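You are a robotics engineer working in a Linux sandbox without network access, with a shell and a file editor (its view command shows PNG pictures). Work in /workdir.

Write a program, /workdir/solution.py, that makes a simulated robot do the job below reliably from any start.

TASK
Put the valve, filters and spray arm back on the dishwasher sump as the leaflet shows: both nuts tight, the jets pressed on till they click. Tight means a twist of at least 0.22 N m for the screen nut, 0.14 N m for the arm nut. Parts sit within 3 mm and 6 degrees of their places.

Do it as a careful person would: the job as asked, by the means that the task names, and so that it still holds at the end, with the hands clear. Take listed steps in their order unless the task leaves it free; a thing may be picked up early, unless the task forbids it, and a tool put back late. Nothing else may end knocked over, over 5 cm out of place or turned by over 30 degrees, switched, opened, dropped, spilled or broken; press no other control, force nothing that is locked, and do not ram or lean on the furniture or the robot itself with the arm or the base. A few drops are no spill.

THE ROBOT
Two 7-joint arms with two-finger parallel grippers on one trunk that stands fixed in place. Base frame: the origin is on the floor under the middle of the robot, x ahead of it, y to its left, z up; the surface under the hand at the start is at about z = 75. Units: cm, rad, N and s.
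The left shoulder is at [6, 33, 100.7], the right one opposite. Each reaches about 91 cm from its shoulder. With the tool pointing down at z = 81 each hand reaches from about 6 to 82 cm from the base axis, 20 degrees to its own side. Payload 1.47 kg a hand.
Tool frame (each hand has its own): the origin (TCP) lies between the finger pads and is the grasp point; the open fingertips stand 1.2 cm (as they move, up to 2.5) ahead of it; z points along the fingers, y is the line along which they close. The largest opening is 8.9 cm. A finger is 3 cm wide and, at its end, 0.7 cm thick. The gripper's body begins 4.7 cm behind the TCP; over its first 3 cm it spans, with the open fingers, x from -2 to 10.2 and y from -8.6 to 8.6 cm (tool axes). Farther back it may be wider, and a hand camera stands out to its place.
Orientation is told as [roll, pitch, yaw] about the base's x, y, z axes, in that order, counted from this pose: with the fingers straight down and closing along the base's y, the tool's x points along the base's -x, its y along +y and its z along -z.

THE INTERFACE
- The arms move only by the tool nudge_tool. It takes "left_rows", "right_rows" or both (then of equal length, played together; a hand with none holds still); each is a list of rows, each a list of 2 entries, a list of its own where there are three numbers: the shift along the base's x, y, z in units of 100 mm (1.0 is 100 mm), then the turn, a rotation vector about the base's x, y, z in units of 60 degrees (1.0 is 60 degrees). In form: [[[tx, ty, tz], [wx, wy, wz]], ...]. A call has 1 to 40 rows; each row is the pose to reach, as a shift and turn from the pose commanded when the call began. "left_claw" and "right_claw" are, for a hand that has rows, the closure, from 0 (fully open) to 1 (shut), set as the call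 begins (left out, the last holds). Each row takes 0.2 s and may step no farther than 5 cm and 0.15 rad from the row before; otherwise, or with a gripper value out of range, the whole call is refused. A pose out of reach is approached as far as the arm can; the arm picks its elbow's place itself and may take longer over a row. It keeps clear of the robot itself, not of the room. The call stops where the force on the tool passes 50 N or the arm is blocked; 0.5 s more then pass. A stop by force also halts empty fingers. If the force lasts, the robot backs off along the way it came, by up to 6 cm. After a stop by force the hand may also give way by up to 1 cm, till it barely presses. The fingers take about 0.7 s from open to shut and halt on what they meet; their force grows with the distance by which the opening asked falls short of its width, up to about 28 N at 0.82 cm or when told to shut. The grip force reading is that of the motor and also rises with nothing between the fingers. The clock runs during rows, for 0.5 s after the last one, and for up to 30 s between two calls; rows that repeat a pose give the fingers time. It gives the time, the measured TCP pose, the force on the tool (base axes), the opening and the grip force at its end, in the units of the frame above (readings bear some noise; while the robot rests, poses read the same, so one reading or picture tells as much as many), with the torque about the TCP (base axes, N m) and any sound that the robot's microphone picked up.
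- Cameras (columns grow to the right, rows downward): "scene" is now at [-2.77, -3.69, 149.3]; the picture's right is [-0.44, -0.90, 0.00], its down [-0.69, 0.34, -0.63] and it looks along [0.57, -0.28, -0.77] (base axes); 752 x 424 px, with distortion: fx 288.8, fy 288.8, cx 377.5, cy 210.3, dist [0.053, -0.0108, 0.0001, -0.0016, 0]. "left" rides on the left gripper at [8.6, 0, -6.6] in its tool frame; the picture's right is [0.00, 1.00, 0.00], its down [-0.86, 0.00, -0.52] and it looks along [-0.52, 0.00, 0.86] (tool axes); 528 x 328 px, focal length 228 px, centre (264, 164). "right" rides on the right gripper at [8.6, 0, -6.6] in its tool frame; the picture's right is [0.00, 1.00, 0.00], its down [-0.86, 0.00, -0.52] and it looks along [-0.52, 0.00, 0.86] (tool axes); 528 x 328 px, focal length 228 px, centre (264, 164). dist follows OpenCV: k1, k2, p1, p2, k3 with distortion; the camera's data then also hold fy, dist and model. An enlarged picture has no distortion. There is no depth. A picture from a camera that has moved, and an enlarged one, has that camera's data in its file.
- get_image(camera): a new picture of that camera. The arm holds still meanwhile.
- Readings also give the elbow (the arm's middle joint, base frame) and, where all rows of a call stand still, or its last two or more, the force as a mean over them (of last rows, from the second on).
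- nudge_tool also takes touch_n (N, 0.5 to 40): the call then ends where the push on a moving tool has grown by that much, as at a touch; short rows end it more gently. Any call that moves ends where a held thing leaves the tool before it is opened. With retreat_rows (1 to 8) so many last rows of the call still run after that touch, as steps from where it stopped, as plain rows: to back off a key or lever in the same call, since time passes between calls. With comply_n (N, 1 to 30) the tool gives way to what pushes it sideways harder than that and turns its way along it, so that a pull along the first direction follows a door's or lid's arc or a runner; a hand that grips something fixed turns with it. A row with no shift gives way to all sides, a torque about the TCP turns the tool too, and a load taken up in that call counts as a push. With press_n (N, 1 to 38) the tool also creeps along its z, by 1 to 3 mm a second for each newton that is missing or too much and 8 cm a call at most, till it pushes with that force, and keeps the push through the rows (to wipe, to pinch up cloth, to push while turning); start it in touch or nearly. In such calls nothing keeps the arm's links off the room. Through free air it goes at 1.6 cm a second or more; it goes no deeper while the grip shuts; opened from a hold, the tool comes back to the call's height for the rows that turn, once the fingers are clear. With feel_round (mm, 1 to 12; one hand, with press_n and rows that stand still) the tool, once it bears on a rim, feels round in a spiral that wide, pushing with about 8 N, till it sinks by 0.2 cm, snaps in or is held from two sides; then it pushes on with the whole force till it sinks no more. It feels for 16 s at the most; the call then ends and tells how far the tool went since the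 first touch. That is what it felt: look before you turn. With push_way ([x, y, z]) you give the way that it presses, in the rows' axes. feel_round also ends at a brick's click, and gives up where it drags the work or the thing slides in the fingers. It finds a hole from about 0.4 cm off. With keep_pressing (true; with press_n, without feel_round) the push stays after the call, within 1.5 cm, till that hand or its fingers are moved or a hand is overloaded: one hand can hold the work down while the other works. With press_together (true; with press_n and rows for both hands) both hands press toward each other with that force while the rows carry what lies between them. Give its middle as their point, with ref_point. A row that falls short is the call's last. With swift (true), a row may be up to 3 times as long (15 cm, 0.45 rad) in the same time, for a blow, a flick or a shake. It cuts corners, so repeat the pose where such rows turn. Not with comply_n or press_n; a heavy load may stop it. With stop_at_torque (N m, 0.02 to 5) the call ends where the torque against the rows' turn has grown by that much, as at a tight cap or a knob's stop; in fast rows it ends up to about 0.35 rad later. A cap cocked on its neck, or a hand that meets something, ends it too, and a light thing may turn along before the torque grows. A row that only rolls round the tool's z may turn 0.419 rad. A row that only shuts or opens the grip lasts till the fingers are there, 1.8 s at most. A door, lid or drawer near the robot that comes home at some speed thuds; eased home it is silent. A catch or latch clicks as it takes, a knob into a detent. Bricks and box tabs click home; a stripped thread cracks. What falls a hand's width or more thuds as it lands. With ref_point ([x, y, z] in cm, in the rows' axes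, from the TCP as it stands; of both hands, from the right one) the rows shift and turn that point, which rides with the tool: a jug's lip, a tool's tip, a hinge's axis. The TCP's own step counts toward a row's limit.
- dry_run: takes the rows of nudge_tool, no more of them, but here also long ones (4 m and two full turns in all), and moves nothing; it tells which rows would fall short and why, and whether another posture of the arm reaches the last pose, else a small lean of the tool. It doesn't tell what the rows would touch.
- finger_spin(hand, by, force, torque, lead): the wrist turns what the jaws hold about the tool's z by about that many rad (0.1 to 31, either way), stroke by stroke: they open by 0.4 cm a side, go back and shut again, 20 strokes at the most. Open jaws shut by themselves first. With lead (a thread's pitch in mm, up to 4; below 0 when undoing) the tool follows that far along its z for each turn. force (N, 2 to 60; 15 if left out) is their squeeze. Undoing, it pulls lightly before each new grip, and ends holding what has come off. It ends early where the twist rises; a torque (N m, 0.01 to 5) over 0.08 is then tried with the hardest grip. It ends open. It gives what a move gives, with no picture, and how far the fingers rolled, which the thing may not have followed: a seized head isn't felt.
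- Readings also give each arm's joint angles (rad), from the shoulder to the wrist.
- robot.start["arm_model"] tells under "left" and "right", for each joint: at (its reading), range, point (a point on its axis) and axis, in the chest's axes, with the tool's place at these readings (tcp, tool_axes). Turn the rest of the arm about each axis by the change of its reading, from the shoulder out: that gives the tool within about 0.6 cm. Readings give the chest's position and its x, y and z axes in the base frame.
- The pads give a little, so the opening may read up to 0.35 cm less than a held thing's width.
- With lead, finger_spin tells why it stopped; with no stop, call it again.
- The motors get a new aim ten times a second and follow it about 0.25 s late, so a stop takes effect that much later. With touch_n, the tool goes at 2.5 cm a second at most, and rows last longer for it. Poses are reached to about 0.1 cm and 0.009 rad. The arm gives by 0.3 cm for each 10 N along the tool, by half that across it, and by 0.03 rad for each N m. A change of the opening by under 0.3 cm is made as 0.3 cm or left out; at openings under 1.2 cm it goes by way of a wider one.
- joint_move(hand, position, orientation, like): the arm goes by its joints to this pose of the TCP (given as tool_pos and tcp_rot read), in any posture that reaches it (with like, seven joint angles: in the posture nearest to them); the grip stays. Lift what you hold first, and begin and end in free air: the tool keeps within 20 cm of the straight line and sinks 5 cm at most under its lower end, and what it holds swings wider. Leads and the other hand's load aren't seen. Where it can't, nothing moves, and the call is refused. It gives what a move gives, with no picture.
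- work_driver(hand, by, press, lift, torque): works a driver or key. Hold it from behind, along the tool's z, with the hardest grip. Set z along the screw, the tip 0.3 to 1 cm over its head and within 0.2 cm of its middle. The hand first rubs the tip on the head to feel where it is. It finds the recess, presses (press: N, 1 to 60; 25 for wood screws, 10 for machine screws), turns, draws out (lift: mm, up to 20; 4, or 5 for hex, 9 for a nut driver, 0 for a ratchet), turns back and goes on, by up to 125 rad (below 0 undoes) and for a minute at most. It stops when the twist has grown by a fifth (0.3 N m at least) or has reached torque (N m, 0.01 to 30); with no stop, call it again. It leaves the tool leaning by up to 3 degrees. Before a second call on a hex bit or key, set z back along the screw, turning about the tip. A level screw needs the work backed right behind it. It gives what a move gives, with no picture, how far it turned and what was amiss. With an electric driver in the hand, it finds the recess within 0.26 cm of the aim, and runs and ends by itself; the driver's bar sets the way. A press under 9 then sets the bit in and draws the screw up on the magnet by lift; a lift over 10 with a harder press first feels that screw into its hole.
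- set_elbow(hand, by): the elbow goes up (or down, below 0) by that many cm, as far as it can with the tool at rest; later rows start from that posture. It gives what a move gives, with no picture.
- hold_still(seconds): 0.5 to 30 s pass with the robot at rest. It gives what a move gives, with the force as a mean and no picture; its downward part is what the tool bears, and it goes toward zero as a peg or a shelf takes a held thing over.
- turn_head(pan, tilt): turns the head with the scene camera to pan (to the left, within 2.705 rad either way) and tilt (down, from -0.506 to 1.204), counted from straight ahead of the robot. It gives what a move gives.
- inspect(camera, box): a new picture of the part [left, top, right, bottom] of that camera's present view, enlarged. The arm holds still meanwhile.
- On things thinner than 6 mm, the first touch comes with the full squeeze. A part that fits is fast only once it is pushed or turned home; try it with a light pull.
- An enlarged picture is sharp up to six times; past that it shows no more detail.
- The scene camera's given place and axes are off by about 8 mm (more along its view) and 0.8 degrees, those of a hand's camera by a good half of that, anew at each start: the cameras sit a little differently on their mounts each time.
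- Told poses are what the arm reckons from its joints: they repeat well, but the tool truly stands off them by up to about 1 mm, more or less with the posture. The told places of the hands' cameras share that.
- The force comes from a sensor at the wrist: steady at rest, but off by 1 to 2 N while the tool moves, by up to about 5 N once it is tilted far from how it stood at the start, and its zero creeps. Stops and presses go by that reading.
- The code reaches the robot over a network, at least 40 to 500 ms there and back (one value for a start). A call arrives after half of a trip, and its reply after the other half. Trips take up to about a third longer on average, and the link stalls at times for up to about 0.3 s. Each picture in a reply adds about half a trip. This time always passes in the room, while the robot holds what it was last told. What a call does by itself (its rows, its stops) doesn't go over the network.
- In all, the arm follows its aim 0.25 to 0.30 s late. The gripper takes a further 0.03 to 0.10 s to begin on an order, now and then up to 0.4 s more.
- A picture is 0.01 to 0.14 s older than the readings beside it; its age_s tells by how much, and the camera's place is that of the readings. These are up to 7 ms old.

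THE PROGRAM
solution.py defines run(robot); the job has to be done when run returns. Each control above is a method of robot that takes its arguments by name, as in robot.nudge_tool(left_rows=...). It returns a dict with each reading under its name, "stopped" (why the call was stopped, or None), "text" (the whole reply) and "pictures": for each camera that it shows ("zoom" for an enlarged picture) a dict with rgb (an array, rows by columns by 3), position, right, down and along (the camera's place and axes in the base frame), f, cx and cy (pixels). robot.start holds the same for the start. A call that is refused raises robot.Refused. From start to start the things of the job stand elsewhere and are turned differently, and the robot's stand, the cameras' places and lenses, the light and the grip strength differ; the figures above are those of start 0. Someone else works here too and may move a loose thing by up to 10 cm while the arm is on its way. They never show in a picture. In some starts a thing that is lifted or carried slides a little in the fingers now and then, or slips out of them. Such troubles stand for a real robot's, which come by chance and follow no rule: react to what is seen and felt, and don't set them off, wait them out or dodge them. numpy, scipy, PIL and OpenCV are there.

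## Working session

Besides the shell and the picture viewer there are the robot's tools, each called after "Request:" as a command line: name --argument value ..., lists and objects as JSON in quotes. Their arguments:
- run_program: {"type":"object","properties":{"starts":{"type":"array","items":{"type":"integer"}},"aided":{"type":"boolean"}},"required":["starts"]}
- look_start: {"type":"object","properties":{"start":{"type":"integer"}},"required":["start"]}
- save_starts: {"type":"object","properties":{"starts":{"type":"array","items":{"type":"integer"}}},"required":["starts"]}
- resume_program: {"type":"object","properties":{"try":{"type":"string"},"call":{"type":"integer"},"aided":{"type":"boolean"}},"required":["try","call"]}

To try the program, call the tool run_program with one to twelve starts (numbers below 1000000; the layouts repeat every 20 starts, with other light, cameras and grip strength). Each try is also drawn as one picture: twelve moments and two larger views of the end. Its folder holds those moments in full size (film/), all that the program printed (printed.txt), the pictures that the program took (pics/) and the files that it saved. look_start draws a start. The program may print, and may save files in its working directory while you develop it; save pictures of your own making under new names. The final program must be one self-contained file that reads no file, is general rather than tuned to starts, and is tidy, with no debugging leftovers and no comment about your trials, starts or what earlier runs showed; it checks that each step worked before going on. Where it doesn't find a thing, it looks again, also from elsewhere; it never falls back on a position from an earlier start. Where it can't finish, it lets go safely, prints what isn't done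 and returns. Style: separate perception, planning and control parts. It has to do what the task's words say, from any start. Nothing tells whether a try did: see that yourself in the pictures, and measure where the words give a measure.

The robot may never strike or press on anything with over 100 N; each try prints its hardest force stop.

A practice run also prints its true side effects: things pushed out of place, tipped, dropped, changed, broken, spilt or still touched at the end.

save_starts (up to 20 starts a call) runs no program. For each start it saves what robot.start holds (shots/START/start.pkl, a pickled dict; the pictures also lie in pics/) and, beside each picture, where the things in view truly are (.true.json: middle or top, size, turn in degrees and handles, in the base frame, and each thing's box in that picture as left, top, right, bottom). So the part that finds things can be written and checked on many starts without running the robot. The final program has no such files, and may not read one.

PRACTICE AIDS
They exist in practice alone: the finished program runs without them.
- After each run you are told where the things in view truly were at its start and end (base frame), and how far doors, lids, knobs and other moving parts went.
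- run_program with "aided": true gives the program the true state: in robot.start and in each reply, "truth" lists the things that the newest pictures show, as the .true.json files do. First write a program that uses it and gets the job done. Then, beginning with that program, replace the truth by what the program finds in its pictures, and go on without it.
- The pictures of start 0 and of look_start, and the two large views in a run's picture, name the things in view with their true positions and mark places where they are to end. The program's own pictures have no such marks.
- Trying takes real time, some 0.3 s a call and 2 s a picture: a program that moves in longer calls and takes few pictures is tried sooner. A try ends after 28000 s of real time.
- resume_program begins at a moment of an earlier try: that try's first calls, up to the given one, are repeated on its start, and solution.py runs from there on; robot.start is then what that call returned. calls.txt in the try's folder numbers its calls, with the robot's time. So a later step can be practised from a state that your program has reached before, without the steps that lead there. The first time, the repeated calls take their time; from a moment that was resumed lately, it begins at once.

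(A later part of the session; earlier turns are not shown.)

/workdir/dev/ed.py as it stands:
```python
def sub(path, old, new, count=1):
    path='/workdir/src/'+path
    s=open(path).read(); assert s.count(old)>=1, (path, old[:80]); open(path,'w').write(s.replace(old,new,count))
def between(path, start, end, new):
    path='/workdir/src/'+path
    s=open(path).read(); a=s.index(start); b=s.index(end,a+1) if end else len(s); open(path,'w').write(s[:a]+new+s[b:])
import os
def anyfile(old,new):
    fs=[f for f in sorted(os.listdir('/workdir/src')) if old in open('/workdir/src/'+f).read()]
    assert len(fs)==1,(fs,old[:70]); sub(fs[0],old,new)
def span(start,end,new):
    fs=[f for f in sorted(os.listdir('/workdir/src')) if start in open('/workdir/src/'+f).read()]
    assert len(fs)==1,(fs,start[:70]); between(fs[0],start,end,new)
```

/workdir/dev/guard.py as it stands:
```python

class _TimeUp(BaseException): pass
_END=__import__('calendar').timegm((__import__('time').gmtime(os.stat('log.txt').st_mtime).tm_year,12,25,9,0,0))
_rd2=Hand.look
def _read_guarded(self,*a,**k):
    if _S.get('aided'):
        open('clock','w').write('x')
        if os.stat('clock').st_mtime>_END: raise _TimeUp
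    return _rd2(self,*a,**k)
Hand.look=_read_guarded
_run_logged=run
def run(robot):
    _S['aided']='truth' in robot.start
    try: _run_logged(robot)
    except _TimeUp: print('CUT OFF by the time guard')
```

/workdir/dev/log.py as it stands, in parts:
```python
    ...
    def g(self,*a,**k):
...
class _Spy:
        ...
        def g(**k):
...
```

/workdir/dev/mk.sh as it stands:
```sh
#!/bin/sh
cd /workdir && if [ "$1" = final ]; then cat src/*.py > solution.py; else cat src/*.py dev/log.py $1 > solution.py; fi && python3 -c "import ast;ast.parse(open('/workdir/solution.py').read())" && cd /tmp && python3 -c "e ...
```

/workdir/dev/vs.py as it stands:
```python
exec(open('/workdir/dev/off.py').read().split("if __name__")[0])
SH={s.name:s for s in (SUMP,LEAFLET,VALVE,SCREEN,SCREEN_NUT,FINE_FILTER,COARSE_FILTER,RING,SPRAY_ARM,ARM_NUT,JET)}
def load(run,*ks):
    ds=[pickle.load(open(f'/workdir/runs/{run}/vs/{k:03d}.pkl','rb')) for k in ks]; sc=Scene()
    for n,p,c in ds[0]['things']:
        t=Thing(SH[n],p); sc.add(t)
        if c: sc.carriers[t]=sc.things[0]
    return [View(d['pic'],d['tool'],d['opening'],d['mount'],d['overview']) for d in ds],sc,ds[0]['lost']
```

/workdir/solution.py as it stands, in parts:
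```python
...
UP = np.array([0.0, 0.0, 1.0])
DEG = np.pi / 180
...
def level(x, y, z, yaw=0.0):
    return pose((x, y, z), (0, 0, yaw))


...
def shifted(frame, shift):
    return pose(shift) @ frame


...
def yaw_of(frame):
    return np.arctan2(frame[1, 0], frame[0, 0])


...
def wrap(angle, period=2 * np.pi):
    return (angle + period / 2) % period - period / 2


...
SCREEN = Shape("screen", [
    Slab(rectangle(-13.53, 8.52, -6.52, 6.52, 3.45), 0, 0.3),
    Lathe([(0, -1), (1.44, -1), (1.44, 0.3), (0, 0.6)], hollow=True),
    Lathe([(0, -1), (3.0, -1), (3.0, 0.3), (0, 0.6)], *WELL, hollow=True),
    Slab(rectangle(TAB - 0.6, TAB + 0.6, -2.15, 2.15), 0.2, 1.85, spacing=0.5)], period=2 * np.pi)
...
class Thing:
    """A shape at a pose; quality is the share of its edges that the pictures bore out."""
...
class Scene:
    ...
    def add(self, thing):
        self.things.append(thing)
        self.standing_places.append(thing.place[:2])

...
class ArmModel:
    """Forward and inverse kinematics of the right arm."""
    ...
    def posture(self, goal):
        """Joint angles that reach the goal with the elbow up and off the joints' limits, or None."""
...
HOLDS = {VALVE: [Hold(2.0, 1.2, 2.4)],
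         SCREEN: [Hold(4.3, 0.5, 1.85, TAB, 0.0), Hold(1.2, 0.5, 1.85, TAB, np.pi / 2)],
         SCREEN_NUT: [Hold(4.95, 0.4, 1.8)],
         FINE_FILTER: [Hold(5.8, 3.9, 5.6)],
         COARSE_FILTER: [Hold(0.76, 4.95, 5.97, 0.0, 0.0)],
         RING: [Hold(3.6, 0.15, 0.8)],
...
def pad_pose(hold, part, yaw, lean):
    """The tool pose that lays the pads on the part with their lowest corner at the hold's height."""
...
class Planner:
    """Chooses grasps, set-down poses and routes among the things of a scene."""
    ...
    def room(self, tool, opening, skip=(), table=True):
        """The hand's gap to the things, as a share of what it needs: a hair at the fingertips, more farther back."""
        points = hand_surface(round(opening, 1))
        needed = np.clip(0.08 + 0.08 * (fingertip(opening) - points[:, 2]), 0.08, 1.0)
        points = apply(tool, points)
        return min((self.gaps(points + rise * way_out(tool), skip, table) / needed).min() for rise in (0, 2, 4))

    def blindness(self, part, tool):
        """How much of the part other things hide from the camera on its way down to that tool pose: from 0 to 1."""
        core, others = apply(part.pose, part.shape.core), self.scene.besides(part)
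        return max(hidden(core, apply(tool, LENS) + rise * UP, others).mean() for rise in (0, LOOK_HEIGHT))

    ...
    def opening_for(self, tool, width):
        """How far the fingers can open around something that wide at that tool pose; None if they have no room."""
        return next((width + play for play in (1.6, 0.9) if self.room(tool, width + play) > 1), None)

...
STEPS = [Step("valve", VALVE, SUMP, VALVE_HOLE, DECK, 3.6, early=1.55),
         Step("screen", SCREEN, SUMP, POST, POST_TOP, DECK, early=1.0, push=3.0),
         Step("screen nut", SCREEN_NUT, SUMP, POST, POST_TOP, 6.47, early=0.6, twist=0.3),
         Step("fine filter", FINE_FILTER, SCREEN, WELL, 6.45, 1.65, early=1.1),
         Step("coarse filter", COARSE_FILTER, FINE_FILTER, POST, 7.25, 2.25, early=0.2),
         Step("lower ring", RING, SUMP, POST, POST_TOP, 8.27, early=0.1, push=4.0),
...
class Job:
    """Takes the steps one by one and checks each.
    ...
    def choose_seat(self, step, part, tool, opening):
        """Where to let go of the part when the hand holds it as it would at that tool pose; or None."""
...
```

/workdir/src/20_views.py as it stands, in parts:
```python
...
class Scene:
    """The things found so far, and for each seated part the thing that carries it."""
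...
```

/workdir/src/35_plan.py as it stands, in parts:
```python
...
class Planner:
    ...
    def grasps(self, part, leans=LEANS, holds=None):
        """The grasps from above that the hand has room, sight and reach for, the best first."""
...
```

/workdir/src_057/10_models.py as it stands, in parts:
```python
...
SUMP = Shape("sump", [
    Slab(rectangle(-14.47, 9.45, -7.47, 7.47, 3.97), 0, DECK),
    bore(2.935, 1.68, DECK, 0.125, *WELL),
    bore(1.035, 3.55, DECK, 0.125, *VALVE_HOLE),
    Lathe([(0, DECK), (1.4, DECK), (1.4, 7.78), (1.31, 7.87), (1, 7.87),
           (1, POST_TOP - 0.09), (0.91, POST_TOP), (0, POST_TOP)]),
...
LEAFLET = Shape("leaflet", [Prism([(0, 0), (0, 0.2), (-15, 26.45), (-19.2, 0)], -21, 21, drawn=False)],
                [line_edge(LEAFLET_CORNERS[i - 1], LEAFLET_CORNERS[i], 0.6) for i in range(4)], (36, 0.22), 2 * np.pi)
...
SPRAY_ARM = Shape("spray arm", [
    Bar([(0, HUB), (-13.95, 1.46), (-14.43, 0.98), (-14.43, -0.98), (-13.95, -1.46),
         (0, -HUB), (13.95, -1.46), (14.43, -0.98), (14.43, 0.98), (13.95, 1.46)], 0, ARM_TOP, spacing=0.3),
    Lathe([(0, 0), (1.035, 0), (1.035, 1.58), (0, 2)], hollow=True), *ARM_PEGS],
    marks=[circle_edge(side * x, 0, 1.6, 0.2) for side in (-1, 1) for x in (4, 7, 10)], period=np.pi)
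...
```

Request:
run_program --starts '[728,800,807,809,811,812,813,815,816,818,819]' --aided true

```text
start 728: the program ran to its end; ended at 981 s after 429 calls; force stops 0; side effects: none; picture: runs/060_start728/film.png
truly, at the start (base frame, cm): check valve middle [39.8, -26.0, 76.3], turned -10.0 degrees; filter screen middle [88.5, -33.3, 75.9], turned 35.0 degrees; fine filter middle [35.2, -51.2, 77.8], turned 75.0 degrees; coarse filter middle [43.6, -35.7, 78.0], turned 110.0 degrees; thrust ring middle [25.7, -16.6, 75.4], turned 99.0 degrees; spray arm middle [60.7, -16.6, 76.1], turned 176.0 degrees; thrust ring middle [37.6, -18.5, 75.4], turned -108.0 degrees; screen nut middle [30.7, -23.4, 75.9], turned 180.0 degrees; arm nut middle [28.8, -32.1, 76.0], turned -167.0 degrees; spray jet middle [36.2, -34.2, 75.7], turned -97.0 degrees; spray jet middle [36.8, -42.3, 75.7], turned 49.0 degrees; dishwasher leaflet middle [63.1, -61.0, 88.3], turned 166.0 degrees; dishwasher sump middle [62.0, -32.2, 81.4], turned -180.0 degrees
truly, at the end (base frame, cm): check valve middle [70.0, -26.8, 79.9], turned -17.0 degrees; filter screen middle [62.0, -30.0, 82.1], turned 180.0 degrees; fine filter middle [55.8, -30.0, 79.4], turned 60.0 degrees; coarse filter middle [55.8, -30.1, 80.2], turned -180.0 degrees; spray arm middle [64.4, -30.0, 85.2], turned 0.0 degrees; thrust ring middle [64.5, -30.0, 86.1], turned 74.0 degrees; screen nut middle [64.5, -30.0, 82.4], turned 173.0 degrees; arm nut middle [64.5, -30.0, 87.7], turned -160.0 degrees; spray jet middle [51.6, -30.0, 86.5], turned -7.0 degrees; spray jet middle [77.3, -30.0, 86.5], turned -42.0 degrees; dishwasher sump middle [62.0, -32.1, 81.4], turned -180.0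 degrees; dishwasher leaflet middle [63.1, -61.0, 88.3], turned 166.0 degrees
upper ring: the ring isn't where it was
Done.

start 800: the program ran to its end; ended at 932 s after 396 calls; force stops 0; side effects: none; picture: runs/060_start800/film.png
truly, at the start (base frame, cm): check valve middle [48.3, -29.0, 76.3], turned 135.0 degrees; filter screen middle [94.4, -35.2, 75.9], turned -24.0 degrees; fine filter middle [45.3, -44.7, 77.8], turned -165.0 degrees; coarse filter middle [31.4, -31.6, 78.0], turned -145.0 degrees; thrust ring middle [34.0, -45.8, 75.4], turned -93.0 degrees; spray arm middle [59.7, -20.3, 76.1], turned -178.0 degrees; thrust ring middle [40.1, -20.0, 75.4], turned -177.0 degrees; screen nut middle [39.9, -27.4, 75.9], turned -119.0 degrees; arm nut middle [42.2, -35.6, 76.0], turned 104.0 degrees; spray jet middle [63.8, -49.5, 75.7], turned 20.0 degrees; spray jet middle [32.3, -50.5, 75.7], turned -150.0 degrees; dishwasher leaflet middle [58.9, -65.2, 88.3], turned 179.0 degrees
truly, at the end (base frame, cm): check valve middle [75.0, -31.8, 79.9], turned 136.0 degrees; filter screen middle [67.0, -34.9, 82.1], turned -180.0 degrees; fine filter middle [60.8, -35.0, 79.4], turned -165.0 degrees; coarse filter middle [60.8, -35.0, 80.2], turned 180.0 degrees; spray arm middle [69.4, -35.0, 85.2], turned 1.0 degrees; thrust ring middle [69.5, -35.0, 86.1], turned 1.0 degrees; screen nut middle [69.5, -35.0, 82.4], turned -123.0 degrees; arm nut middle [69.5, -35.0, 87.7], turned 142.0 degrees; spray jet middle [82.3, -34.7, 86.4], turned -71.0 degrees; spray jet middle [56.6, -35.3, 86.5], turned -61.0 degrees; dishwasher sump middle [67.0, -37.1, 81.4], turned -180.0 degrees; dishwasher leaflet middle [58.9,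 -65.2, 88.3], turned 179.0 degrees
Done.

start 807: the program ran to its end; ended at 898 s after 408 calls; force stops 0; side effects: none; picture: runs/060_start807/film.png
truly, at the start (base frame, cm): check valve middle [41.8, -15.5, 76.3], turned 119.0 degrees; filter screen middle [85.8, -31.8, 75.9], turned 96.0 degrees; fine filter middle [40.7, -49.2, 77.8], turned 15.0 degrees; coarse filter middle [26.5, -39.9, 78.0], turned 107.0 degrees; thrust ring middle [33.9, -27.1, 75.4], turned 93.0 degrees; spray arm middle [61.1, -17.8, 76.1], turned -179.0 degrees; thrust ring middle [27.0, -15.8, 75.4], turned 160.0 degrees; screen nut middle [42.8, -35.6, 75.9], turned 22.0 degrees; arm nut middle [34.1, -16.2, 76.0], turned 85.0 degrees; spray jet middle [31.5, -21.4, 75.7], turned 36.0 degrees; spray jet middle [35.6, -42.8, 75.7], turned -76.0 degrees; dishwasher sump middle [62.0, -32.2, 81.4], turned -180.0 degrees; dishwasher leaflet middle [73.9, -61.7, 88.3], turned -159.0 degrees
truly, at the end (base frame, cm): check valve middle [70.0, -26.7, 79.9], turned 128.0 degrees; filter screen middle [62.0, -30.0, 82.1], turned 180.0 degrees; fine filter middle [55.8, -30.0, 79.4], turned 15.0 degrees; coarse filter middle [55.8, -30.0, 80.2], turned 180.0 degrees; thrust ring middle [64.6, -30.0, 83.7], turned 94.0 degrees; spray arm middle [64.5, -30.0, 85.2], turned -1.0 degrees; thrust ring middle [64.5, -30.0, 86.1], turned -19.0 degrees; screen nut middle [64.5, -30.0, 82.4], turned 37.0 degrees; arm nut middle [64.5, -30.0, 87.7], turned 93.0 degrees; spray jet middle [51.6, -29.8, 86.5], turned 127.0 degrees; spray jet middle [77.3, -30.1, 86.5], turned -166.0 degrees; dishwasher sump middle [62.0, -32.1, 81.4], turned -180.0 degrees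; dishwasher leaflet middle [73.9, -61.7, 88.3], turned -159.0 degrees
Done.

start 809: the program ran to its end; ended at 563 s after 260 calls; force stops 0; side effects: none; picture: runs/060_start809/film.png
truly, at the start (base frame, cm): check valve middle [41.8, -10.9, 76.3], turned 41.0 degrees; filter screen middle [91.7, -28.2, 75.9], turned -87.0 degrees; fine filter middle [50.0, -36.3, 77.8], turned 168.0 degrees; coarse filter middle [46.0, -56.1, 78.0], turned 140.0 degrees; thrust ring middle [46.5, -19.5, 75.4], turned 35.0 degrees; spray arm middle [67.4, -10.1, 76.1], turned 177.0 degrees; thrust ring middle [49.5, -27.0, 75.4], turned -167.0 degrees; screen nut middle [36.5, -22.0, 75.9], turned -133.0 degrees; arm nut middle [35.7, -44.5, 76.0], turned 109.0 degrees; spray jet middle [40.6, -15.6, 75.7], turned -165.0 degrees; spray jet middle [37.6, -9.8, 75.7], turned -4.0 degrees; dishwasher sump middle [67.0, -27.2, 81.4], turned -180.0 degrees
truly, at the end (base frame, cm): check valve middle [74.9, -21.8, 79.9], turned 38.0 degrees; filter screen middle [99.5, -31.0, 75.9], turned -84.0 degrees; fine filter middle [50.0, -36.3, 77.8], turned 168.0 degrees; coarse filter middle [46.0, -56.1, 78.0], turned 140.0 degrees; thrust ring middle [46.5, -19.5, 75.4], turned 35.0 degrees; spray arm middle [67.4, -10.1, 76.1], turned 177.0 degrees; thrust ring middle [49.5, -27.0, 75.4], turned -167.0 degrees; screen nut middle [36.5, -22.0, 75.9], turned -133.0 degrees; spray jet middle [40.6, -15.6, 75.7], turned -165.0 degrees; spray jet middle [37.6, -9.8, 75.7], turned -4.0 degrees; dishwasher sump middle [67.0, -27.2, 81.4], turned -180.0 degrees; dishwasher leaflet middle [78.7, -54.4, 88.3], turned 179.0 degrees
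screen: the screen isn't where it was
screen: the hand has no room to grip the screen
screen: the hand has no room to grip the screen
screen: the hand has no room to grip the screen
screen: the hand has no room to grip the screen
screen: the hand has no room to grip the screen
screen: the hand has no room to grip the screen
screen: the hand has no room to grip the screen
Not done: screen, screen nut, fine filter, coarse filter, lower ring, spray arm, upper ring, arm nut, first jet, second jet, last check

start 811: the program ran to its end; ended at 1010 s after 439 calls; force stops 0; side effects: none; picture: runs/060_start811/film.png
truly, at the start (base frame, cm): check valve middle [34.7, -10.0, 76.3], turned -178.0 degrees; filter screen middle [94.1, -24.2, 75.9], turned -21.0 degrees; fine filter middle [48.9, -40.4, 77.8], turned 176.0 degrees; coarse filter middle [35.8, -30.2, 78.0], turned 2.0 degrees; thrust ring middle [39.7, -16.6, 75.4], turned 21.0 degrees; spray arm middle [64.3, -11.5, 76.1], turned 176.0 degrees; thrust ring middle [43.0, -22.8, 75.4], turned 103.0 degrees; screen nut middle [33.0, -47.4, 75.9], turned -175.0 degrees; arm nut middle [29.6, -25.4, 76.0], turned -178.0 degrees; spray jet middle [57.6, -41.6, 75.7], turned -4.0 degrees; spray jet middle [51.7, -25.0, 75.7], turned -177.0 degrees; dishwasher leaflet middle [63.9, -57.7, 88.3], turned 173.0 degrees; dishwasher sump middle [67.0, -27.2, 81.4], turned -180.0 degrees
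truly, at the end (base frame, cm): check valve middle [75.1, -21.8, 79.9], turned -176.0 degrees; filter screen middle [67.1, -25.0, 82.1], turned 180.0 degrees; fine filter middle [60.9, -24.9, 79.4], turned 176.0 degrees; coarse filter middle [60.8, -24.9, 80.2], turned 3.0 degrees; thrust ring middle [69.5, -25.0, 86.1], turned -159.0 degrees; spray arm middle [69.5, -25.0, 85.2], turned 1.0 degrees; thrust ring middle [69.6, -25.0, 83.7], turned 104.0 degrees; arm nut middle [69.5, -25.0, 87.7], turned -174.0 degrees; spray jet middle [82.3, -24.8, 86.5], turned -93.0 degrees; spray jet middle [56.6, -25.2, 86.5], turned 106.0 degrees; dishwasher sump middle [67.0, -27.2, 81.4], turned 180.0 degrees; dishwasher leaflet middle [63.9, -57.7, 88.3], turned 173.0 degrees
Done.

start 812: the program ran to its end; ended at 1195 s after 536 calls; force stops 0; side effects: none; picture: runs/060_start812/film.png
truly, at the start (base frame, cm): check valve middle [50.4, -27.0, 76.3], turned -96.0 degrees; filter screen middle [93.3, -28.1, 75.9], turned 76.0 degrees; fine filter middle [41.7, -16.7, 77.8], turned -74.0 degrees; coarse filter middle [40.9, -45.3, 78.0], turned 73.0 degrees; thrust ring middle [31.7, -24.8, 75.4], turned -90.0 degrees; spray arm middle [66.3, -12.3, 76.1], turned 177.0 degrees; thrust ring middle [33.1, -15.1, 75.4], turned 162.0 degrees; screen nut middle [45.6, -33.2, 75.9], turned -151.0 degrees; arm nut middle [37.8, -27.4, 76.0], turned -5.0 degrees; spray jet middle [36.6, -35.7, 75.7], turned 133.0 degrees; spray jet middle [51.9, -21.5, 75.7], turned -34.0 degrees; dishwasher leaflet middle [74.8, -52.3, 88.3], turned 179.0 degrees
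truly, at the end (base frame, cm): check valve middle [75.0, -21.8, 79.9], turned -75.0 degrees; filter screen middle [67.1, -25.0, 82.1], turned 180.0 degrees; fine filter middle [60.9, -25.0, 79.4], turned -75.0 degrees; coarse filter middle [61.0, -24.9, 80.2], turned 1.0 degrees; thrust ring middle [69.6, -25.0, 83.7], turned -89.0 degrees; spray arm middle [69.5, -25.0, 85.2], turned 1.0 degrees; thrust ring middle [69.5, -25.0, 86.1], turned -17.0 degrees; screen nut middle [69.5, -25.0, 82.4], turned -144.0 degrees; arm nut middle [69.5, -25.0, 87.7], turned 7.0 degrees; spray jet middle [82.3, -24.9, 86.5], turned 43.0 degrees; spray jet middle [56.7, -25.1, 86.5], turned -94.0 degrees; dishwasher sump middle [67.0, -27.1, 81.4], turned -180.0 degrees; dishwasher leaflet middle [74.8, -52.3, 88.3], turned 179.0 degrees
spray arm: the spray arm isn't where it was
spray arm: the hand has no room to grip the spray arm
Done.

start 813: the program ran to its end; ended at 1011 s after 460 calls; force stops 0; side effects: none; picture: runs/060_start813/film.png
truly, at the start (base frame, cm): check valve middle [32.9, -20.7, 76.3], turned 82.0 degrees; filter screen middle [90.8, -26.3, 75.9], turned -84.0 degrees; fine filter middle [49.8, -37.5, 77.8], turned 173.0 degrees; coarse filter middle [41.4, -17.0, 78.0], turned 37.0 degrees; thrust ring middle [49.1, -30.2, 75.4], turned -10.0 degrees; spray arm middle [66.5, -10.8, 76.1], turned 178.0 degrees; thrust ring middle [42.0, -9.0, 75.4], turned 117.0 degrees; screen nut middle [39.6, -26.1, 75.9], turned -150.0 degrees; arm nut middle [36.0, -47.3, 76.0], turned 46.0 degrees; spray jet middle [50.4, -21.0, 75.7], turned 97.0 degrees; spray jet middle [40.5, -36.0, 75.7], turned 73.0 degrees; dishwasher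 leaflet middle [70.7, -57.4, 88.3], turned 177.0 degrees
truly, at the end (base frame, cm): check valve middle [75.1, -21.8, 79.9], turned 78.0 degrees; filter screen middle [67.1, -24.9, 82.1], turned -180.0 degrees; fine filter middle [60.8, -24.9, 79.4], turned 173.0 degrees; coarse filter middle [60.8, -24.9, 80.2], turned -1.0 degrees; thrust ring middle [69.5, -24.9, 83.7], turned 7.0 degrees; spray arm middle [69.4, -25.0, 85.2], turned 1.0 degrees; thrust ring middle [69.5, -25.0, 86.1], turned -63.0 degrees; screen nut middle [69.5, -25.0, 82.4], turned 174.0 degrees; arm nut middle [69.5, -25.0, 87.7], turned 50.0 degrees; spray jet middle [82.3, -24.8, 86.5], turned -128.0 degrees; spray jet middle [56.6, -25.1, 86.5], turned 163.0 degrees; dishwasher sump middle [67.0, -27.1, 81.4], turned -180.0 degrees; dishwasher leaflet middle [70.7, -57.4, 88.3], turned 177.0 degrees
upper ring: the ring isn't where it was
Done.

start 815: the program ran to its end; ended at 1083 s after 457 calls; force stops 0; side effects: none; picture: runs/060_start815/film.png
truly, at the start (base frame, cm): check valve middle [30.0, -43.9, 76.3], turned -52.0 degrees; filter screen middle [87.0, -35.8, 75.9], turned 105.0 degrees; fine filter middle [40.6, -49.0, 77.8], turned 172.0 degrees; coarse filter middle [36.2, -40.8, 78.0], turned 106.0 degrees; thrust ring middle [31.1, -29.5, 75.4], turned -92.0 degrees; spray arm middle [59.8, -21.0, 76.1], turned 179.0 degrees; thrust ring middle [26.7, -37.1, 75.4], turned -124.0 degrees; screen nut middle [33.8, -60.5, 75.9], turned 142.0 degrees; arm nut middle [36.9, -29.4, 76.0], turned 99.0 degrees; spray jet middle [35.0, -24.3, 75.7], turned 178.0 degrees; spray jet middle [45.5, -40.6, 75.7], turned -37.0 degrees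; dishwasher sump middle [62.0, -37.2, 81.4], turned -180.0 degrees; dishwasher leaflet middle [69.5, -62.5, 88.3], turned 177.0 degrees
truly, at the end (base frame, cm): check valve middle [70.0, -31.8, 79.9], turned -58.0 degrees; filter screen middle [62.0, -35.1, 82.1], turned -180.0 degrees; fine filter middle [55.8, -35.1, 79.4], turned 170.0 degrees; coarse filter middle [55.7, -35.1, 80.2], turned -179.0 degrees; thrust ring middle [64.6, -35.0, 83.7], turned -103.0 degrees; spray arm middle [64.5, -35.0, 85.2], turned 1.0 degrees; thrust ring middle [64.5, -35.0, 86.1], turned -34.0 degrees; screen nut middle [64.5, -35.0, 82.4], turned 128.0 degrees; arm nut middle [64.5, -35.0, 87.7], turned 108.0 degrees; spray jet middle [77.3, -34.7, 86.5], turned 90.0 degrees; spray jet middle [51.7, -35.3, 86.4], turned 53.0 degrees; dishwasher sump middle [62.0, -37.1, 81.4], turned -180.0 degrees; dishwasher leaflet middle [69.5, -62.5, 88.3], turned 177.0 degrees
Done.

start 816: the program ran to its end; ended at 1199 s after 512 calls; force stops 0; side effects: none; picture: runs/060_start816/film.png
truly, at the start (base frame, cm): check valve middle [43.1, -11.0, 76.3], turned 99.0 degrees; filter screen middle [93.0, -30.5, 75.9], turned -66.0 degrees; fine filter middle [49.9, -33.2, 77.8], turned 166.0 degrees; coarse filter middle [53.1, -40.8, 78.0], turned 2.0 degrees; thrust ring middle [48.7, -11.4, 75.4], turned 127.0 degrees; spray arm middle [69.4, -11.3, 76.1], turned 178.0 degrees; thrust ring middle [30.1, -10.0, 75.4], turned -151.0 degrees; screen nut middle [44.8, -24.6, 75.9], turned 29.0 degrees; arm nut middle [36.5, -28.7, 76.0], turned -41.0 degrees; spray jet middle [28.6, -25.1, 75.7], turned -63.0 degrees; spray jet middle [38.1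, -35.5, 75.7], turned 169.0 degrees; dishwasher leaflet middle [65.8, -58.3, 88.3], turned 175.0 degrees; dishwasher sump middle [67.0, -27.2, 81.4], turned -180.0 degrees
truly, at the end (base frame, cm): check valve middle [75.0, -21.7, 79.9], turned 101.0 degrees; filter screen middle [67.1, -25.0, 82.1], turned -180.0 degrees; fine filter middle [60.8, -25.0, 79.4], turned 164.0 degrees; coarse filter middle [60.8, -25.1, 80.2], turned 0.0 degrees; thrust ring middle [69.6, -25.0, 83.7], turned 126.0 degrees; spray arm middle [69.5, -25.0, 85.2], turned 1.0 degrees; thrust ring middle [69.5, -25.0, 86.1], turned 29.0 degrees; screen nut middle [69.5, -25.0, 82.4], turned 26.0 degrees; arm nut middle [69.5, -25.0, 87.7], turned -40.0 degrees; spray jet middle [56.7, -25.2, 86.5], turned 27.0 degrees; spray jet middle [82.3, -24.8, 86.5], turned 80.0 degrees; dishwasher sump middle [67.0, -27.1, 81.4], turned -180.0 degrees; dishwasher leaflet middle [65.8, -58.3, 88.3], turned 175.0 degrees
screen: the hand has no room to grip the screen
screen: the hand has no room to grip the screen
spray arm: the hand has no room to grip the spray arm
Done.

start 818: the program ran to its end; ended at 955 s after 437 calls; force stops 0; side effects: none; picture: runs/060_start818/film.png
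truly, at the start (base frame, cm): check valve middle [28.0, -19.9, 76.3], turned -82.0 degrees; filter screen middle [87.7, -31.2, 75.9], turned 97.0 degrees; fine filter middle [42.0, -56.9, 77.8], turned 78.0 degrees; coarse filter middle [29.4, -30.4, 78.0], turned 169.0 degrees; thrust ring middle [27.1, -14.2, 75.4], turned 45.0 degrees; spray arm middle [63.2, -15.9, 76.1], turned 5.0 degrees; thrust ring middle [28.4, -44.5, 75.4], turned -145.0 degrees; screen nut middle [40.6, -39.2, 75.9], turned 130.0 degrees; arm nut middle [36.4, -11.7, 76.0], turned 138.0 degrees; spray jet middle [40.1, -27.4, 75.7], turned -88.0 degrees; spray jet middle [42.1, -20.1, 75.7], turned 157.0 degrees; dishwasher sump middle [62.0, -32.2, 81.4], turned -180.0 degrees; dishwasher leaflet middle [72.4, -61.5, 88.3], turned 170.0 degrees
truly, at the end (base frame, cm): filter screen middle [62.1, -30.0, 82.1], turned 180.0 degrees; fine filter middle [55.9, -29.9, 79.4], turned 34.0 degrees; coarse filter middle [55.9, -30.0, 80.2], turned 180.0 degrees; spray arm middle [64.5, -30.0, 85.2], turned -180.0 degrees; thrust ring middle [64.5, -30.0, 86.1], turned 36.0 degrees; screen nut middle [64.5, -30.0, 82.4], turned 127.0 degrees; arm nut middle [64.5, -30.0, 87.7], turned 137.0 degrees; spray jet middle [51.7, -30.1, 86.5], turned -28.0 degrees; spray jet middle [77.3, -29.9, 86.5], turned 67.0 degrees; dishwasher sump middle [62.0, -32.1, 81.4], turned -180.0 degrees; dishwasher leaflet middle [72.4, -61.5, 88.3], turned 170.0 degrees
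Done.

start 819: the program ran to its end; ended at 1278 s after 494 calls; force stops 0; side effects: none; picture: runs/060_start819/film.png
truly, at the start (base frame, cm): check valve middle [25.7, -14.6, 76.3], turned 28.0 degrees; filter screen middle [87.7, -26.4, 75.9], turned -87.0 degrees; fine filter middle [33.6, -47.7, 77.8], turned -149.0 degrees; coarse filter middle [27.1, -36.5, 78.0], turned 40.0 degrees; thrust ring middle [42.3, -15.4, 75.4], turned 99.0 degrees; spray arm middle [63.7, -15.0, 76.1], turned 178.0 degrees; thrust ring middle [37.9, -22.9, 75.4], turned -124.0 degrees; screen nut middle [43.3, -39.3, 75.9], turned 6.0 degrees; arm nut middle [35.6, -35.9, 76.0], turned -168.0 degrees; spray jet middle [47.0, -21.4, 75.7], turned 21.0 degrees; spray jet middle [27.5, -20.8, 75.7], turned -179.0 degrees; dishwasher sump middle [62.0, -32.2, 81.4], turned -180.0 degrees; dishwasher leaflet middle [69.7, -61.7, 88.3], turned -161.0 degrees
truly, at the end (base frame, cm): filter screen middle [62.1, -30.0, 82.1], turned 180.0 degrees; fine filter middle [55.9, -30.0, 79.4], turned 167.0 degrees; coarse filter middle [55.9, -30.0, 80.2], turned 0.0 degrees; thrust ring middle [64.5, -30.0, 86.1], turned -78.0 degrees; spray arm middle [64.4, -30.0, 85.2], turned 1.0 degrees; thrust ring middle [64.6, -30.0, 83.7], turned -123.0 degrees; screen nut middle [64.5, -30.0, 82.4], turned 7.0 degrees; arm nut middle [64.5, -30.0, 87.7], turned -159.0 degrees; spray jet middle [77.2, -29.7, 86.5], turned -67.0 degrees; spray jet middle [51.6, -30.3, 86.5], turned -88.0 degrees; dishwasher sump middle [62.0, -32.2, 81.4], turned 180.0 degrees; dishwasher leaflet middle [69.7, -61.7, 88.3], turned -161.0 degrees
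fine filter: the fine filter isn't where it was
spray arm: the spray arm slipped out of the fingers
Done.
```

```bash
cd /workdir; cp dev/final_057.py solution.py; md5sum solution.py; grep -H -E "stops so far|passed its limit" runs/060_start*/log.txt | cut -c1-330 | awk -F: '!s[$1]++'; grep -H "SETBACK" runs/060_start*/log.txt
```

```text
09939d632818585e3fd3553339b80815  solution.py
runs/060_start728/log.txt:[589] !! SETBACK the ring isn't where it was
runs/060_start809/log.txt:[171] !! SETBACK the screen isn't where it was
runs/060_start809/log.txt:[224] !! SETBACK the hand has no room to grip the screen
runs/060_start809/log.txt:[282] !! SETBACK the hand has no room to grip the screen
runs/060_start809/log.txt:[339] !! SETBACK the hand has no room to grip the screen
runs/060_start809/log.txt:[396] !! SETBACK the hand has no room to grip the screen
runs/060_start809/log.txt:[450] !! SETBACK the hand has no room to grip the screen
runs/060_start809/log.txt:[503] !! SETBACK the hand has no room to grip the screen
runs/060_start809/log.txt:[556] !! SETBACK the hand has no room to grip the screen
runs/060_start812/log.txt:[564] !! SETBACK the spray arm isn't where it was
runs/060_start812/log.txt:[653] !! SETBACK the hand has no room to grip the spray arm
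runs/060_start813/log.txt:[581] !! SETBACK the ring isn't where it was
runs/060_start816/log.txt:[162] !! SETBACK the hand has no room to grip the screen
runs/060_start816/log.txt:[238] !! SETBACK the hand has no room to grip the screen
runs/060_start816/log.txt:[712] !! SETBACK the hand has no room to grip the spray arm
runs/060_start819/log.txt:[496] !! SETBACK the fine filter isn't where it was
runs/060_start819/log.txt:[714] !! SETBACK the spray arm slipped out of the fingers
```

```bash
cd /workdir; grep -E "screen|SETBACK" runs/060_start816/log.txt | grep -v "nut" | head -24 | cut -c1-170; grep -E "EXAMINED" runs/060_start809/log.txt | head -3; dev/mk.sh >/dev/null; cp solution.py /tmp/devsol.py; cat > dev/z3.py <<'E'
exec(open('/workdir/dev/vs.py').read())
import time,glob,sys
run,lay=sys.argv[1:3]
ks=sorted(int(f[-7:-4]) for f in glob.glob(f'/workdir/runs/{run}/vs/*.pkl'))
views,sc,lost=load(run,ks[2])
st=pickle.load(open(f'/workdir/shots/{lay}/start.pkl','rb'))
x,y,yaw=map(float,sys.argv[3:6])
part=Thing(SCREEN,level(x,y,75,yaw*DEG)); sc.add(part)
pl=Planner(ArmModel(st),sc)
job=Job.__new__(Job); job.scene,job.planner=sc,pl
for lean in np.r_[20:80:5]*DEG:
    for hi,hold in enumerate(HOLDS[SCREEN]):
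        for yw in yaw_of(part.pose)+hold.yaw+np.array([0,np.pi]):
            if np.cos(yw)>0.5: continue
            tool=pad_pose(hold,part,yw,lean); op=pl.opening_for(tool,hold.width)
            r=[pl.arm.posture(shifted(tool,h*UP)) is not None for h in (0,3,6.5)]
            if r[0]: print(round(lean/DEG),hi,round(wrap(yw)/DEG),tool[:3,3].round(1),'open',op,'room',round(pl.room(tool,hold.width+.9),2),'blind',round(pl.blindness(part,tool),2),r,'seat',op and job.choose_seat(STEPS[1],part,tool,op) is not None)
E
python3 dev/z3.py 060_start809 9 0 0 0 2>&1 | tail -3; cp dev/final_057.py solution.py; head -3 dev/off.py | cut -c1-200
```

```text
[97]   search screen 0.82 [ 92.22 -28.39  75.  ] tilt 0
[162] take screen
[162] check_seat screen
[162] !! SETBACK the hand has no room to grip the screen
[216] take screen
[216] check_seat screen
[231]   search screen 0.83 [ 92.13 -28.32  75.  ] tilt 0
[231] examine screen
[238]   search screen 0.72 [ 92.14 -28.33  75.  ] tilt 0
[238]   search screen None
[238]   propped screen 0.26 [ 88.45 -31.2   76.59] x [-0.82  0.57  0.04] z [0.05 0.   1.  ] 8s
[238] !! SETBACK the hand has no room to grip the screen
[285] take screen
[285] check_seat screen
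[297]   search screen 0.83 [ 91.99 -28.35  75.  ] tilt 0
[297] examine screen
[303]   search screen 0.71 [ 92.   -28.38  75.  ] tilt 0
[303]   search screen None
[303]   propped screen None 6s
[303] pick screen
[317]   fit029 pick screen q 0.51 d [-0.12  0.27  0.  ] at [ 91.88 -28.11  75.  ] yaw 114.4 tilt 0.0
[325]   fit030 pick screen q 0.61 d [ 0.11 -0.15 -0.2 ] at [ 91.99 -28.27  74.8 ] yaw 114.4 tilt 0.0
[328]   fit031 grip screen q 0.73 d [ 0.02  0.07 -0.26] at [ 91.89 -28.04  74.74] yaw 114.2 tilt 0.1
[328] put_in screen
[224]   EXAMINED 0.66 [ 99.18 -28.51  75.92] x [-0.1   0.99  0.  ] z [0. 0. 1.] tilt 0
[282]   EXAMINED 0.67 [ 99.22 -28.45  75.92] x [-0.11  0.99  0.  ] z [0. 0. 1.] tilt 0
[339]   EXAMINED 0.67 [ 99.21 -28.48  75.92] x [-0.11  0.99  0.  ] z [0. 0. 1.] tilt 0
    views,sc,lost=load(run,ks[2])
                           ~~^^^
IndexError: list index out of range
import json,glob,re,pickle,sys,os,time
exec(''.join(open(f).read() for f in sorted(glob.glob('/workdir/src/*.py'))))
from PIL import Image
```

```bash
cd /workdir; grep -E "search (leaflet|sump|spray)" runs/060_start809/log.txt runs/060_start816/log.txt | head -8; cat > dev/z3.py <<'E'
exec(open('/workdir/dev/vs.py').read())
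CASES={'809':(9,(99.2,-28.48,96),(78.7,-54.4,-1),(67.4,-10.1,-3)),'816':(16,(92.2,-28.39,114),(65.8,-58.3,-5),(69.4,-11.3,-2))}
def setup(name):
    lay,(x,y,yaw),lf,arm=CASES[name]; sc=Scene()
    sc.add(Thing(LEAFLET,level(lf[0],lf[1],75,lf[2]*DEG))); sc.add(Thing(SUMP,level(69.5,-25,75,0))); sc.add(Thing(SPRAY_ARM,level(arm[0],arm[1],75,arm[2]*DEG)))
    part=Thing(SCREEN,level(x,y,75,yaw*DEG)); sc.add(part)
    pl=Planner(ArmModel(pickle.load(open(f'/workdir/shots/{lay}/start.pkl','rb'))),sc)
    job=Job.__new__(Job); job.scene,job.planner=sc,pl
    return part,pl,job
if len(sys.argv)>1:
  part,pl,job=setup(sys.argv[1])
  for lean in np.r_[20:80:2.5]*DEG:
    for hi,hold in enumerate(HOLDS[SCREEN]):
        for yw in yaw_of(part.pose)+hold.yaw+np.array([0,np.pi]):
            if np.cos(yw)>0.5: continue
            tool=pad_pose(hold,part,yw,lean); op=pl.opening_for(tool,hold.width)
            r=[pl.arm.posture(shifted(tool,h*UP)) is not None for h in (0,3,6.5)]
            if r[0]: print(round(lean/DEG,1),hi,round(wrap(yw)/DEG),tool[:3,3].round(1),'open',op,'room',round(pl.room(tool,hold.width+.9),2),'blind',round(pl.blindness(part,tool),2),r,'seat',op and job.choose_seat(STEPS[1],part,tool,op) is not None)
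E
(timeout 60 python3 dev/z3.py 809 > /tmp/a 2>&1 &) ; timeout 60 python3 dev/z3.py 816 > /tmp/b 2>&1; sleep 1; echo 809; cat /tmp/a; echo 816; cat /tmp/b; sed -n 30,55p src/30_arm.py
```

```text
runs/060_start809/log.txt:[34]   search leaflet 0.69 [ 79.17 -45.27  75.  ] tilt 0
runs/060_start809/log.txt:[34]   search sump 0.62 [ 69.1  -25.66  75.  ] tilt 0
runs/060_start809/log.txt:[92]   search spray arm 0.37 [ 67.3  -10.15  75.  ] tilt 0
runs/060_start816/log.txt:[34]   search leaflet 0.65 [ 66.56 -49.15  75.  ] tilt 0
runs/060_start816/log.txt:[34]   search sump 0.54 [ 70.27 -24.7   75.  ] tilt 0
runs/060_start816/log.txt:[97]   search spray arm 0.37 [ 69.71 -11.39  75.  ] tilt 0
runs/060_start816/log.txt:[756]   search spray arm 0.50 [ 69.54 -10.4   75.  ] tilt 0
runs/060_start816/log.txt:[763]   search spray arm 0.50 [ 69.53 -10.36  75.  ] tilt 0
809
816
35.0 1 -156 [ 89.3 -23.   78.5] open None room 0.96 blind 0.0 [True, True, True] seat None
37.5 1 -156 [ 89.3 -23.1  78.5] open None room 0.47 blind 0.0 [True, True, True] seat None
40.0 1 -156 [ 89.2 -23.1  78.4] open None room -0.0 blind 0.0 [True, True, True] seat None
42.5 1 -156 [ 89.2 -23.1  78.4] open None room -0.1 blind 0.0 [True, True, True] seat None
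45.0 1 -156 [ 89.2 -23.1  78.4] open None room -0.27 blind 0.0 [True, True, True] seat None
47.5 1 -156 [ 89.1 -23.2  78.4] open None room -0.55 blind 0.0 [True, True, True] seat None
50.0 1 -156 [ 89.1 -23.1  78.3] open None room -1.06 blind 0.0 [True, True, True] seat None
52.5 1 -156 [ 89.1 -23.2  78.3] open None room -1.39 blind 0.0 [True, True, True] seat None
55.0 1 -156 [ 89.  -23.2  78.2] open None room -1.49 blind 0.0 [True, True, True] seat None
57.5 1 -156 [ 89.  -23.2  78.2] open None room -1.98 blind 0.0 [True, False, True] seat None
60.0 1 -156 [ 89.  -23.2  78.1] open None room -2.43 blind 0.0 [True, True, True] seat None
62.5 1 -156 [ 89.  -23.2  78.1] open None room -2.6 blind 0.0 [True, True, True] seat None
65.0 1 -156 [ 89.  -23.2  78. ] open None room -2.81 blind 0.0 [True, True, True] seat None
67.5 1 -156 [ 89.  -23.2  77.9] open None room -2.41 blind 0.0 [True, True, True] seat None
70.0 1 -156 [ 89.  -23.2  77.9] open None room -2.55 blind 0.0 [True, True, True] seat None
72.5 1 -156 [ 89.  -23.2  77.8] open None room -2.89 blind 0.0 [True, True, False] seat None
75.0 1 -156 [ 89.  -23.2  77.7] open None room -2.83 blind 0.0 [True, False, True] seat None
77.5 1 -156 [ 88.9 -23.2  77.6] open None room -3.04 blind 0.0 [True, False, True] seat None
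            frame = frame @ turned(np.eye(4), axis * angle, point)
        return frame @ self.tool, np.array(points), np.array(axes)

    def heading(self, tool):
        return np.arctan2(*(tool[1::-1, 3] - self.points[0, 1::-1]))

    def unwound_angles(self, tool):
        """The tool's angles, with the yaw counted the way round that the wrist can turn."""
        roll, lean, yaw = tool_angles(tool)
        return roll, lean, self.heading(tool) + (yaw - self.heading(tool)) % (2 * np.pi)

    def posture(self, goal):
        """Joint angles that reach the goal with the elbow up and off the joints' limits, or None."""
        heading = self.heading(goal)
        joints = np.array([heading, 0.4, 0, 1.3, 0, 1.0, wrap(np.pi + heading - tool_angles(goal)[2])])
        for _ in range(60):
            tool, points, axes = self.forward(joints)
            error = np.r_[goal[:3, 3] - tool[:3, 3], 20 * cv2.Rodrigues(goal[:3, :3] @ tool[:3, :3].T)[0].ravel()]
            jacobian = np.vstack([np.cross(axes, tool[:3, 3] - points).T, 20 * axes.T])
            solver = jacobian.T @ np.linalg.inv(jacobian @ jacobian.T + (0.05 + 0.3 * length(error)) * np.eye(6))
            unswivel = -0.5 * joints * (np.arange(7) == 2)
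            step = solver @ error + unswivel - solver @ jacobian @ unswivel
            joints = np.clip(joints + step / max(1, abs(step).max() / 0.4), *self.limits.T)
            if length(error) < 0.02 and abs(step).max() < 0.005:
                return joints
        return None
```

```bash
cd /workdir; cat > dev/z4.py <<'E'
import sys; dx=float(sys.argv[1]); sys.argv=sys.argv[:1]
exec(open('/workdir/dev/z3.py').read())
CASES['816']=(16,(92.2+dx,-28.39,114),(66.2,-49,-5),(69.4,-11.3,-2))
part,pl,job=setup('816'); out=[]
for lean in np.r_[30:37.6:1.25]:
    ok=any(job.choose_seat(STEPS[1],part,g.tool,g.opening) is not None for g in pl.grasps(part,leans=[lean*DEG]))
    if ok: out.append(float(lean))
print(dx,out)
E
for d in -0.3 -0.2 -0.1 0 0.1 0.2 0.3 0.5; do (OMP_NUM_THREADS=1 timeout 50 python3 dev/z4.py $d &) ; done; sleep 14
```

```text
0.1 [33.75, 35.0]
0.3 [35.0]
-0.2 [32.5, 33.75]
0.0 [33.75]
0.2 [33.75, 35.0]
0.5 [35.0, 36.25]
-0.3 [32.5, 33.75]
-0.1 [33.75]
```

```bash
cd /workdir; python3 - <<'E'
exec(open('/workdir/dev/ed.py').read())
anyfile("LEANS = np.r_[0, 8, -8, 15, -15, -22, 20:60:2.5] * DEG\n",
        "LEANS = np.r_[0, 8, -8, 15, -15, -22, 20:60:2.5, 21.25:60:2.5] * DEG   # in the order of preference\n")
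E
dev/mk.sh final; cp solution.py dev/final_061.py; diff dev/final_057.py dev/final_061.py
sed 's/12,25,9,0,0/12,25,9,8,0/' dev/guard.py > dev/guard2.py; cat >> dev/guard2.py <<'E'
_run_guarded=run
def run(robot):
    if 'truth' in robot.start: del STEPS[2:]; Job.finish=lambda self: None
    _run_guarded(robot)
E
dev/mk.sh dev/guard2.py
```

```text
ok
950c950
< LEANS = np.r_[0, 8, -8, 15, -15, -22, 20:60:2.5] * DEG
---
> LEANS = np.r_[0, 8, -8, 15, -15, -22, 20:60:2.5, 21.25:60:2.5] * DEG   # in the order of preference
ok
```

Request:
run_program --starts '[816,836]' --aided true

```text
start 816: the program ran to its end; ended at 299 s after 144 calls; force stops 0; side effects: none; picture: runs/061_start816/film.png
truly, at the start (base frame, cm): check valve middle [43.1, -11.0, 76.3], turned 99.0 degrees; filter screen middle [93.0, -30.5, 75.9], turned -66.0 degrees; fine filter middle [49.9, -33.2, 77.8], turned 166.0 degrees; coarse filter middle [53.1, -40.8, 78.0], turned 2.0 degrees; thrust ring middle [48.7, -11.4, 75.4], turned 127.0 degrees; spray arm middle [69.4, -11.3, 76.1], turned 178.0 degrees; thrust ring middle [30.1, -10.0, 75.4], turned -151.0 degrees; screen nut middle [44.8, -24.6, 75.9], turned 29.0 degrees; arm nut middle [36.5, -28.7, 76.0], turned -41.0 degrees; spray jet middle [28.6, -25.1, 75.7], turned -63.0 degrees; spray jet middle [38.1, -35.5, 75.7], turned 169.0 degrees; dishwasher leaflet middle [65.8, -58.3, 88.3], turned 175.0 degrees; dishwasher sump middle [67.0, -27.2, 81.4], turned -180.0 degrees
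truly, at the end (base frame, cm): check valve middle [75.0, -21.8, 79.9], turned 102.0 degrees; filter screen middle [67.1, -25.0, 82.1], turned -180.0 degrees; fine filter middle [49.9, -33.2, 77.8], turned 166.0 degrees; coarse filter middle [53.1, -40.8, 78.0], turned 2.0 degrees; thrust ring middle [48.7, -11.4, 75.4], turned 127.0 degrees; spray arm middle [69.4, -11.3, 76.1], turned 178.0 degrees; thrust ring middle [30.1, -10.0, 75.4], turned -151.0 degrees; screen nut middle [44.8, -24.6, 75.9], turned 29.0 degrees; arm nut middle [36.5, -28.7, 76.0], turned -41.0 degrees; spray jet middle [28.6, -25.1, 75.7], turned -63.0 degrees; spray jet middle [38.1, -35.5, 75.7], turned 169.0 degrees; dishwasher sump middle [67.0, -27.1, 81.4], turned -180.0 degrees; dishwasher leaflet middle [65.8, -58.3, 88.3], turned 175.0 degrees
Done.

start 836: the program ran to its end; ended at 243 s after 93 calls; force stops 0; side effects: none; picture: runs/061_start836/film.png
truly, at the start (base frame, cm): check valve middle [43.1, -11.0, 76.3], turned 99.0 degrees; filter screen middle [93.0, -30.5, 75.9], turned -66.0 degrees; fine filter middle [49.9, -33.2, 77.8], turned 166.0 degrees; coarse filter middle [53.1, -40.8, 78.0], turned 2.0 degrees; thrust ring middle [48.7, -11.4, 75.4], turned 127.0 degrees; spray arm middle [69.4, -11.3, 76.1], turned 178.0 degrees; thrust ring middle [30.1, -10.0, 75.4], turned -151.0 degrees; screen nut middle [44.8, -24.6, 75.9], turned 29.0 degrees; arm nut middle [36.5, -28.7, 76.0], turned -41.0 degrees; spray jet middle [28.6, -25.1, 75.7], turned -63.0 degrees; spray jet middle [38.1, -35.5, 75.7], turned 169.0 degrees; dishwasher sump middle [67.0, -27.2, 81.4], turned -180.0 degrees; dishwasher leaflet middle [65.8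, -58.3, 88.3], turned 175.0 degrees
truly, at the end (base frame, cm): check valve middle [75.0, -21.7, 79.9], turned 103.0 degrees; filter screen middle [67.1, -25.0, 82.1], turned 180.0 degrees; fine filter middle [49.9, -33.2, 77.8], turned 166.0 degrees; coarse filter middle [53.1, -40.8, 78.0], turned 2.0 degrees; thrust ring middle [48.7, -11.4, 75.4], turned 127.0 degrees; spray arm middle [69.4, -11.3, 76.1], turned 178.0 degrees; thrust ring middle [30.1, -10.0, 75.4], turned -151.0 degrees; screen nut middle [44.8, -24.6, 75.9], turned 29.0 degrees; arm nut middle [36.5, -28.7, 76.0], turned -41.0 degrees; spray jet middle [28.6, -25.1, 75.7], turned -63.0 degrees; spray jet middle [38.1, -35.5, 75.7], turned 169.0 degrees; dishwasher sump middle [67.0, -27.2, 81.4], turned 180.0 degrees; dishwasher leaflet middle [65.8, -58.3, 88.3], turned 175.0 degrees
Done.
```

```bash
cd /workdir; cp dev/final_061.py solution.py; md5sum solution.py; grep -h -E "search screen 0|close_on|SETBACK|pick screen q" runs/061_start8*/log.txt | cut -c1-150; awk 'length>120' solution.py | wc -l; grep -c -E "pickle|_log|open\(" solution.py; cd /tmp && python3 -c "exec(open('/workdir/solution.py').read()); print(run, len(STEPS))"
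```

```text
64c896cea41c85859ba00d606935f021  solution.py
[92]   search screen 0.81 [ 92.12 -28.37  75.  ] tilt 0
[137]      close_on -> None [ 43.31 -11.08  78.71] [   0.    0. -180.] F [0.2 0.1 0.4] w 1.97
[166]   fit009 pick screen q 0.61 d [0.02 0.04 0.  ] at [ 92.14 -28.33  75.  ] yaw 114.1 tilt 0.0
[173]   fit010 pick screen q 0.68 d [-0.02  0.06  0.06] at [ 92.12 -28.28  75.06] yaw 114.1 tilt 0.0
[176]      close_on -> None [ 89.24 -22.96  78.42] [   0.   34. -155.] F [0.1 0.4 0.4] w 1.2
[218]      close_on -> None [ 69.66 -19.    84.06] [  0.   0. -90.] F [0.1 0.  1.4] w 4.39
[251]      close_on -> None [ 75.72 -25.14  84.07] [ -0.   0. 180.] F [0.4 0.  0.1] w 4.39
[274]      close_on -> None [ 75.72 -25.15  84.05] [ -0.   0. 180.] F [-0.1  0.   0.2] w 4.39
[97]   search screen 0.84 [ 91.86 -28.48  75.  ] tilt 0
[143]      close_on -> None [ 43.16 -11.17  78.68] [  -0.   -0. -180.] F [-0.4  0.   0. ] w 1.98
[170]   fit007 pick screen q 0.68 d [0.05 0.14 0.  ] at [ 91.9  -28.34  75.  ] yaw 114.1 tilt 0.0
[177]   fit008 pick screen q 0.69 d [ 0.01 -0.   -0.09] at [ 91.92 -28.34  74.91] yaw 114.1 tilt 0.0
[180]      close_on -> None [ 89.06 -22.91  78.47] [   0.   33. -156.] F [ 0.1 -0.4  0.5] w 1.22
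[223]      close_on -> None [ 69.52 -19.14  83.99] [  0.  -0. -90.] F [-0.7  0.1  0.4] w 4.41
0
0
<function run at 0x7fdd121ae700> 11
```

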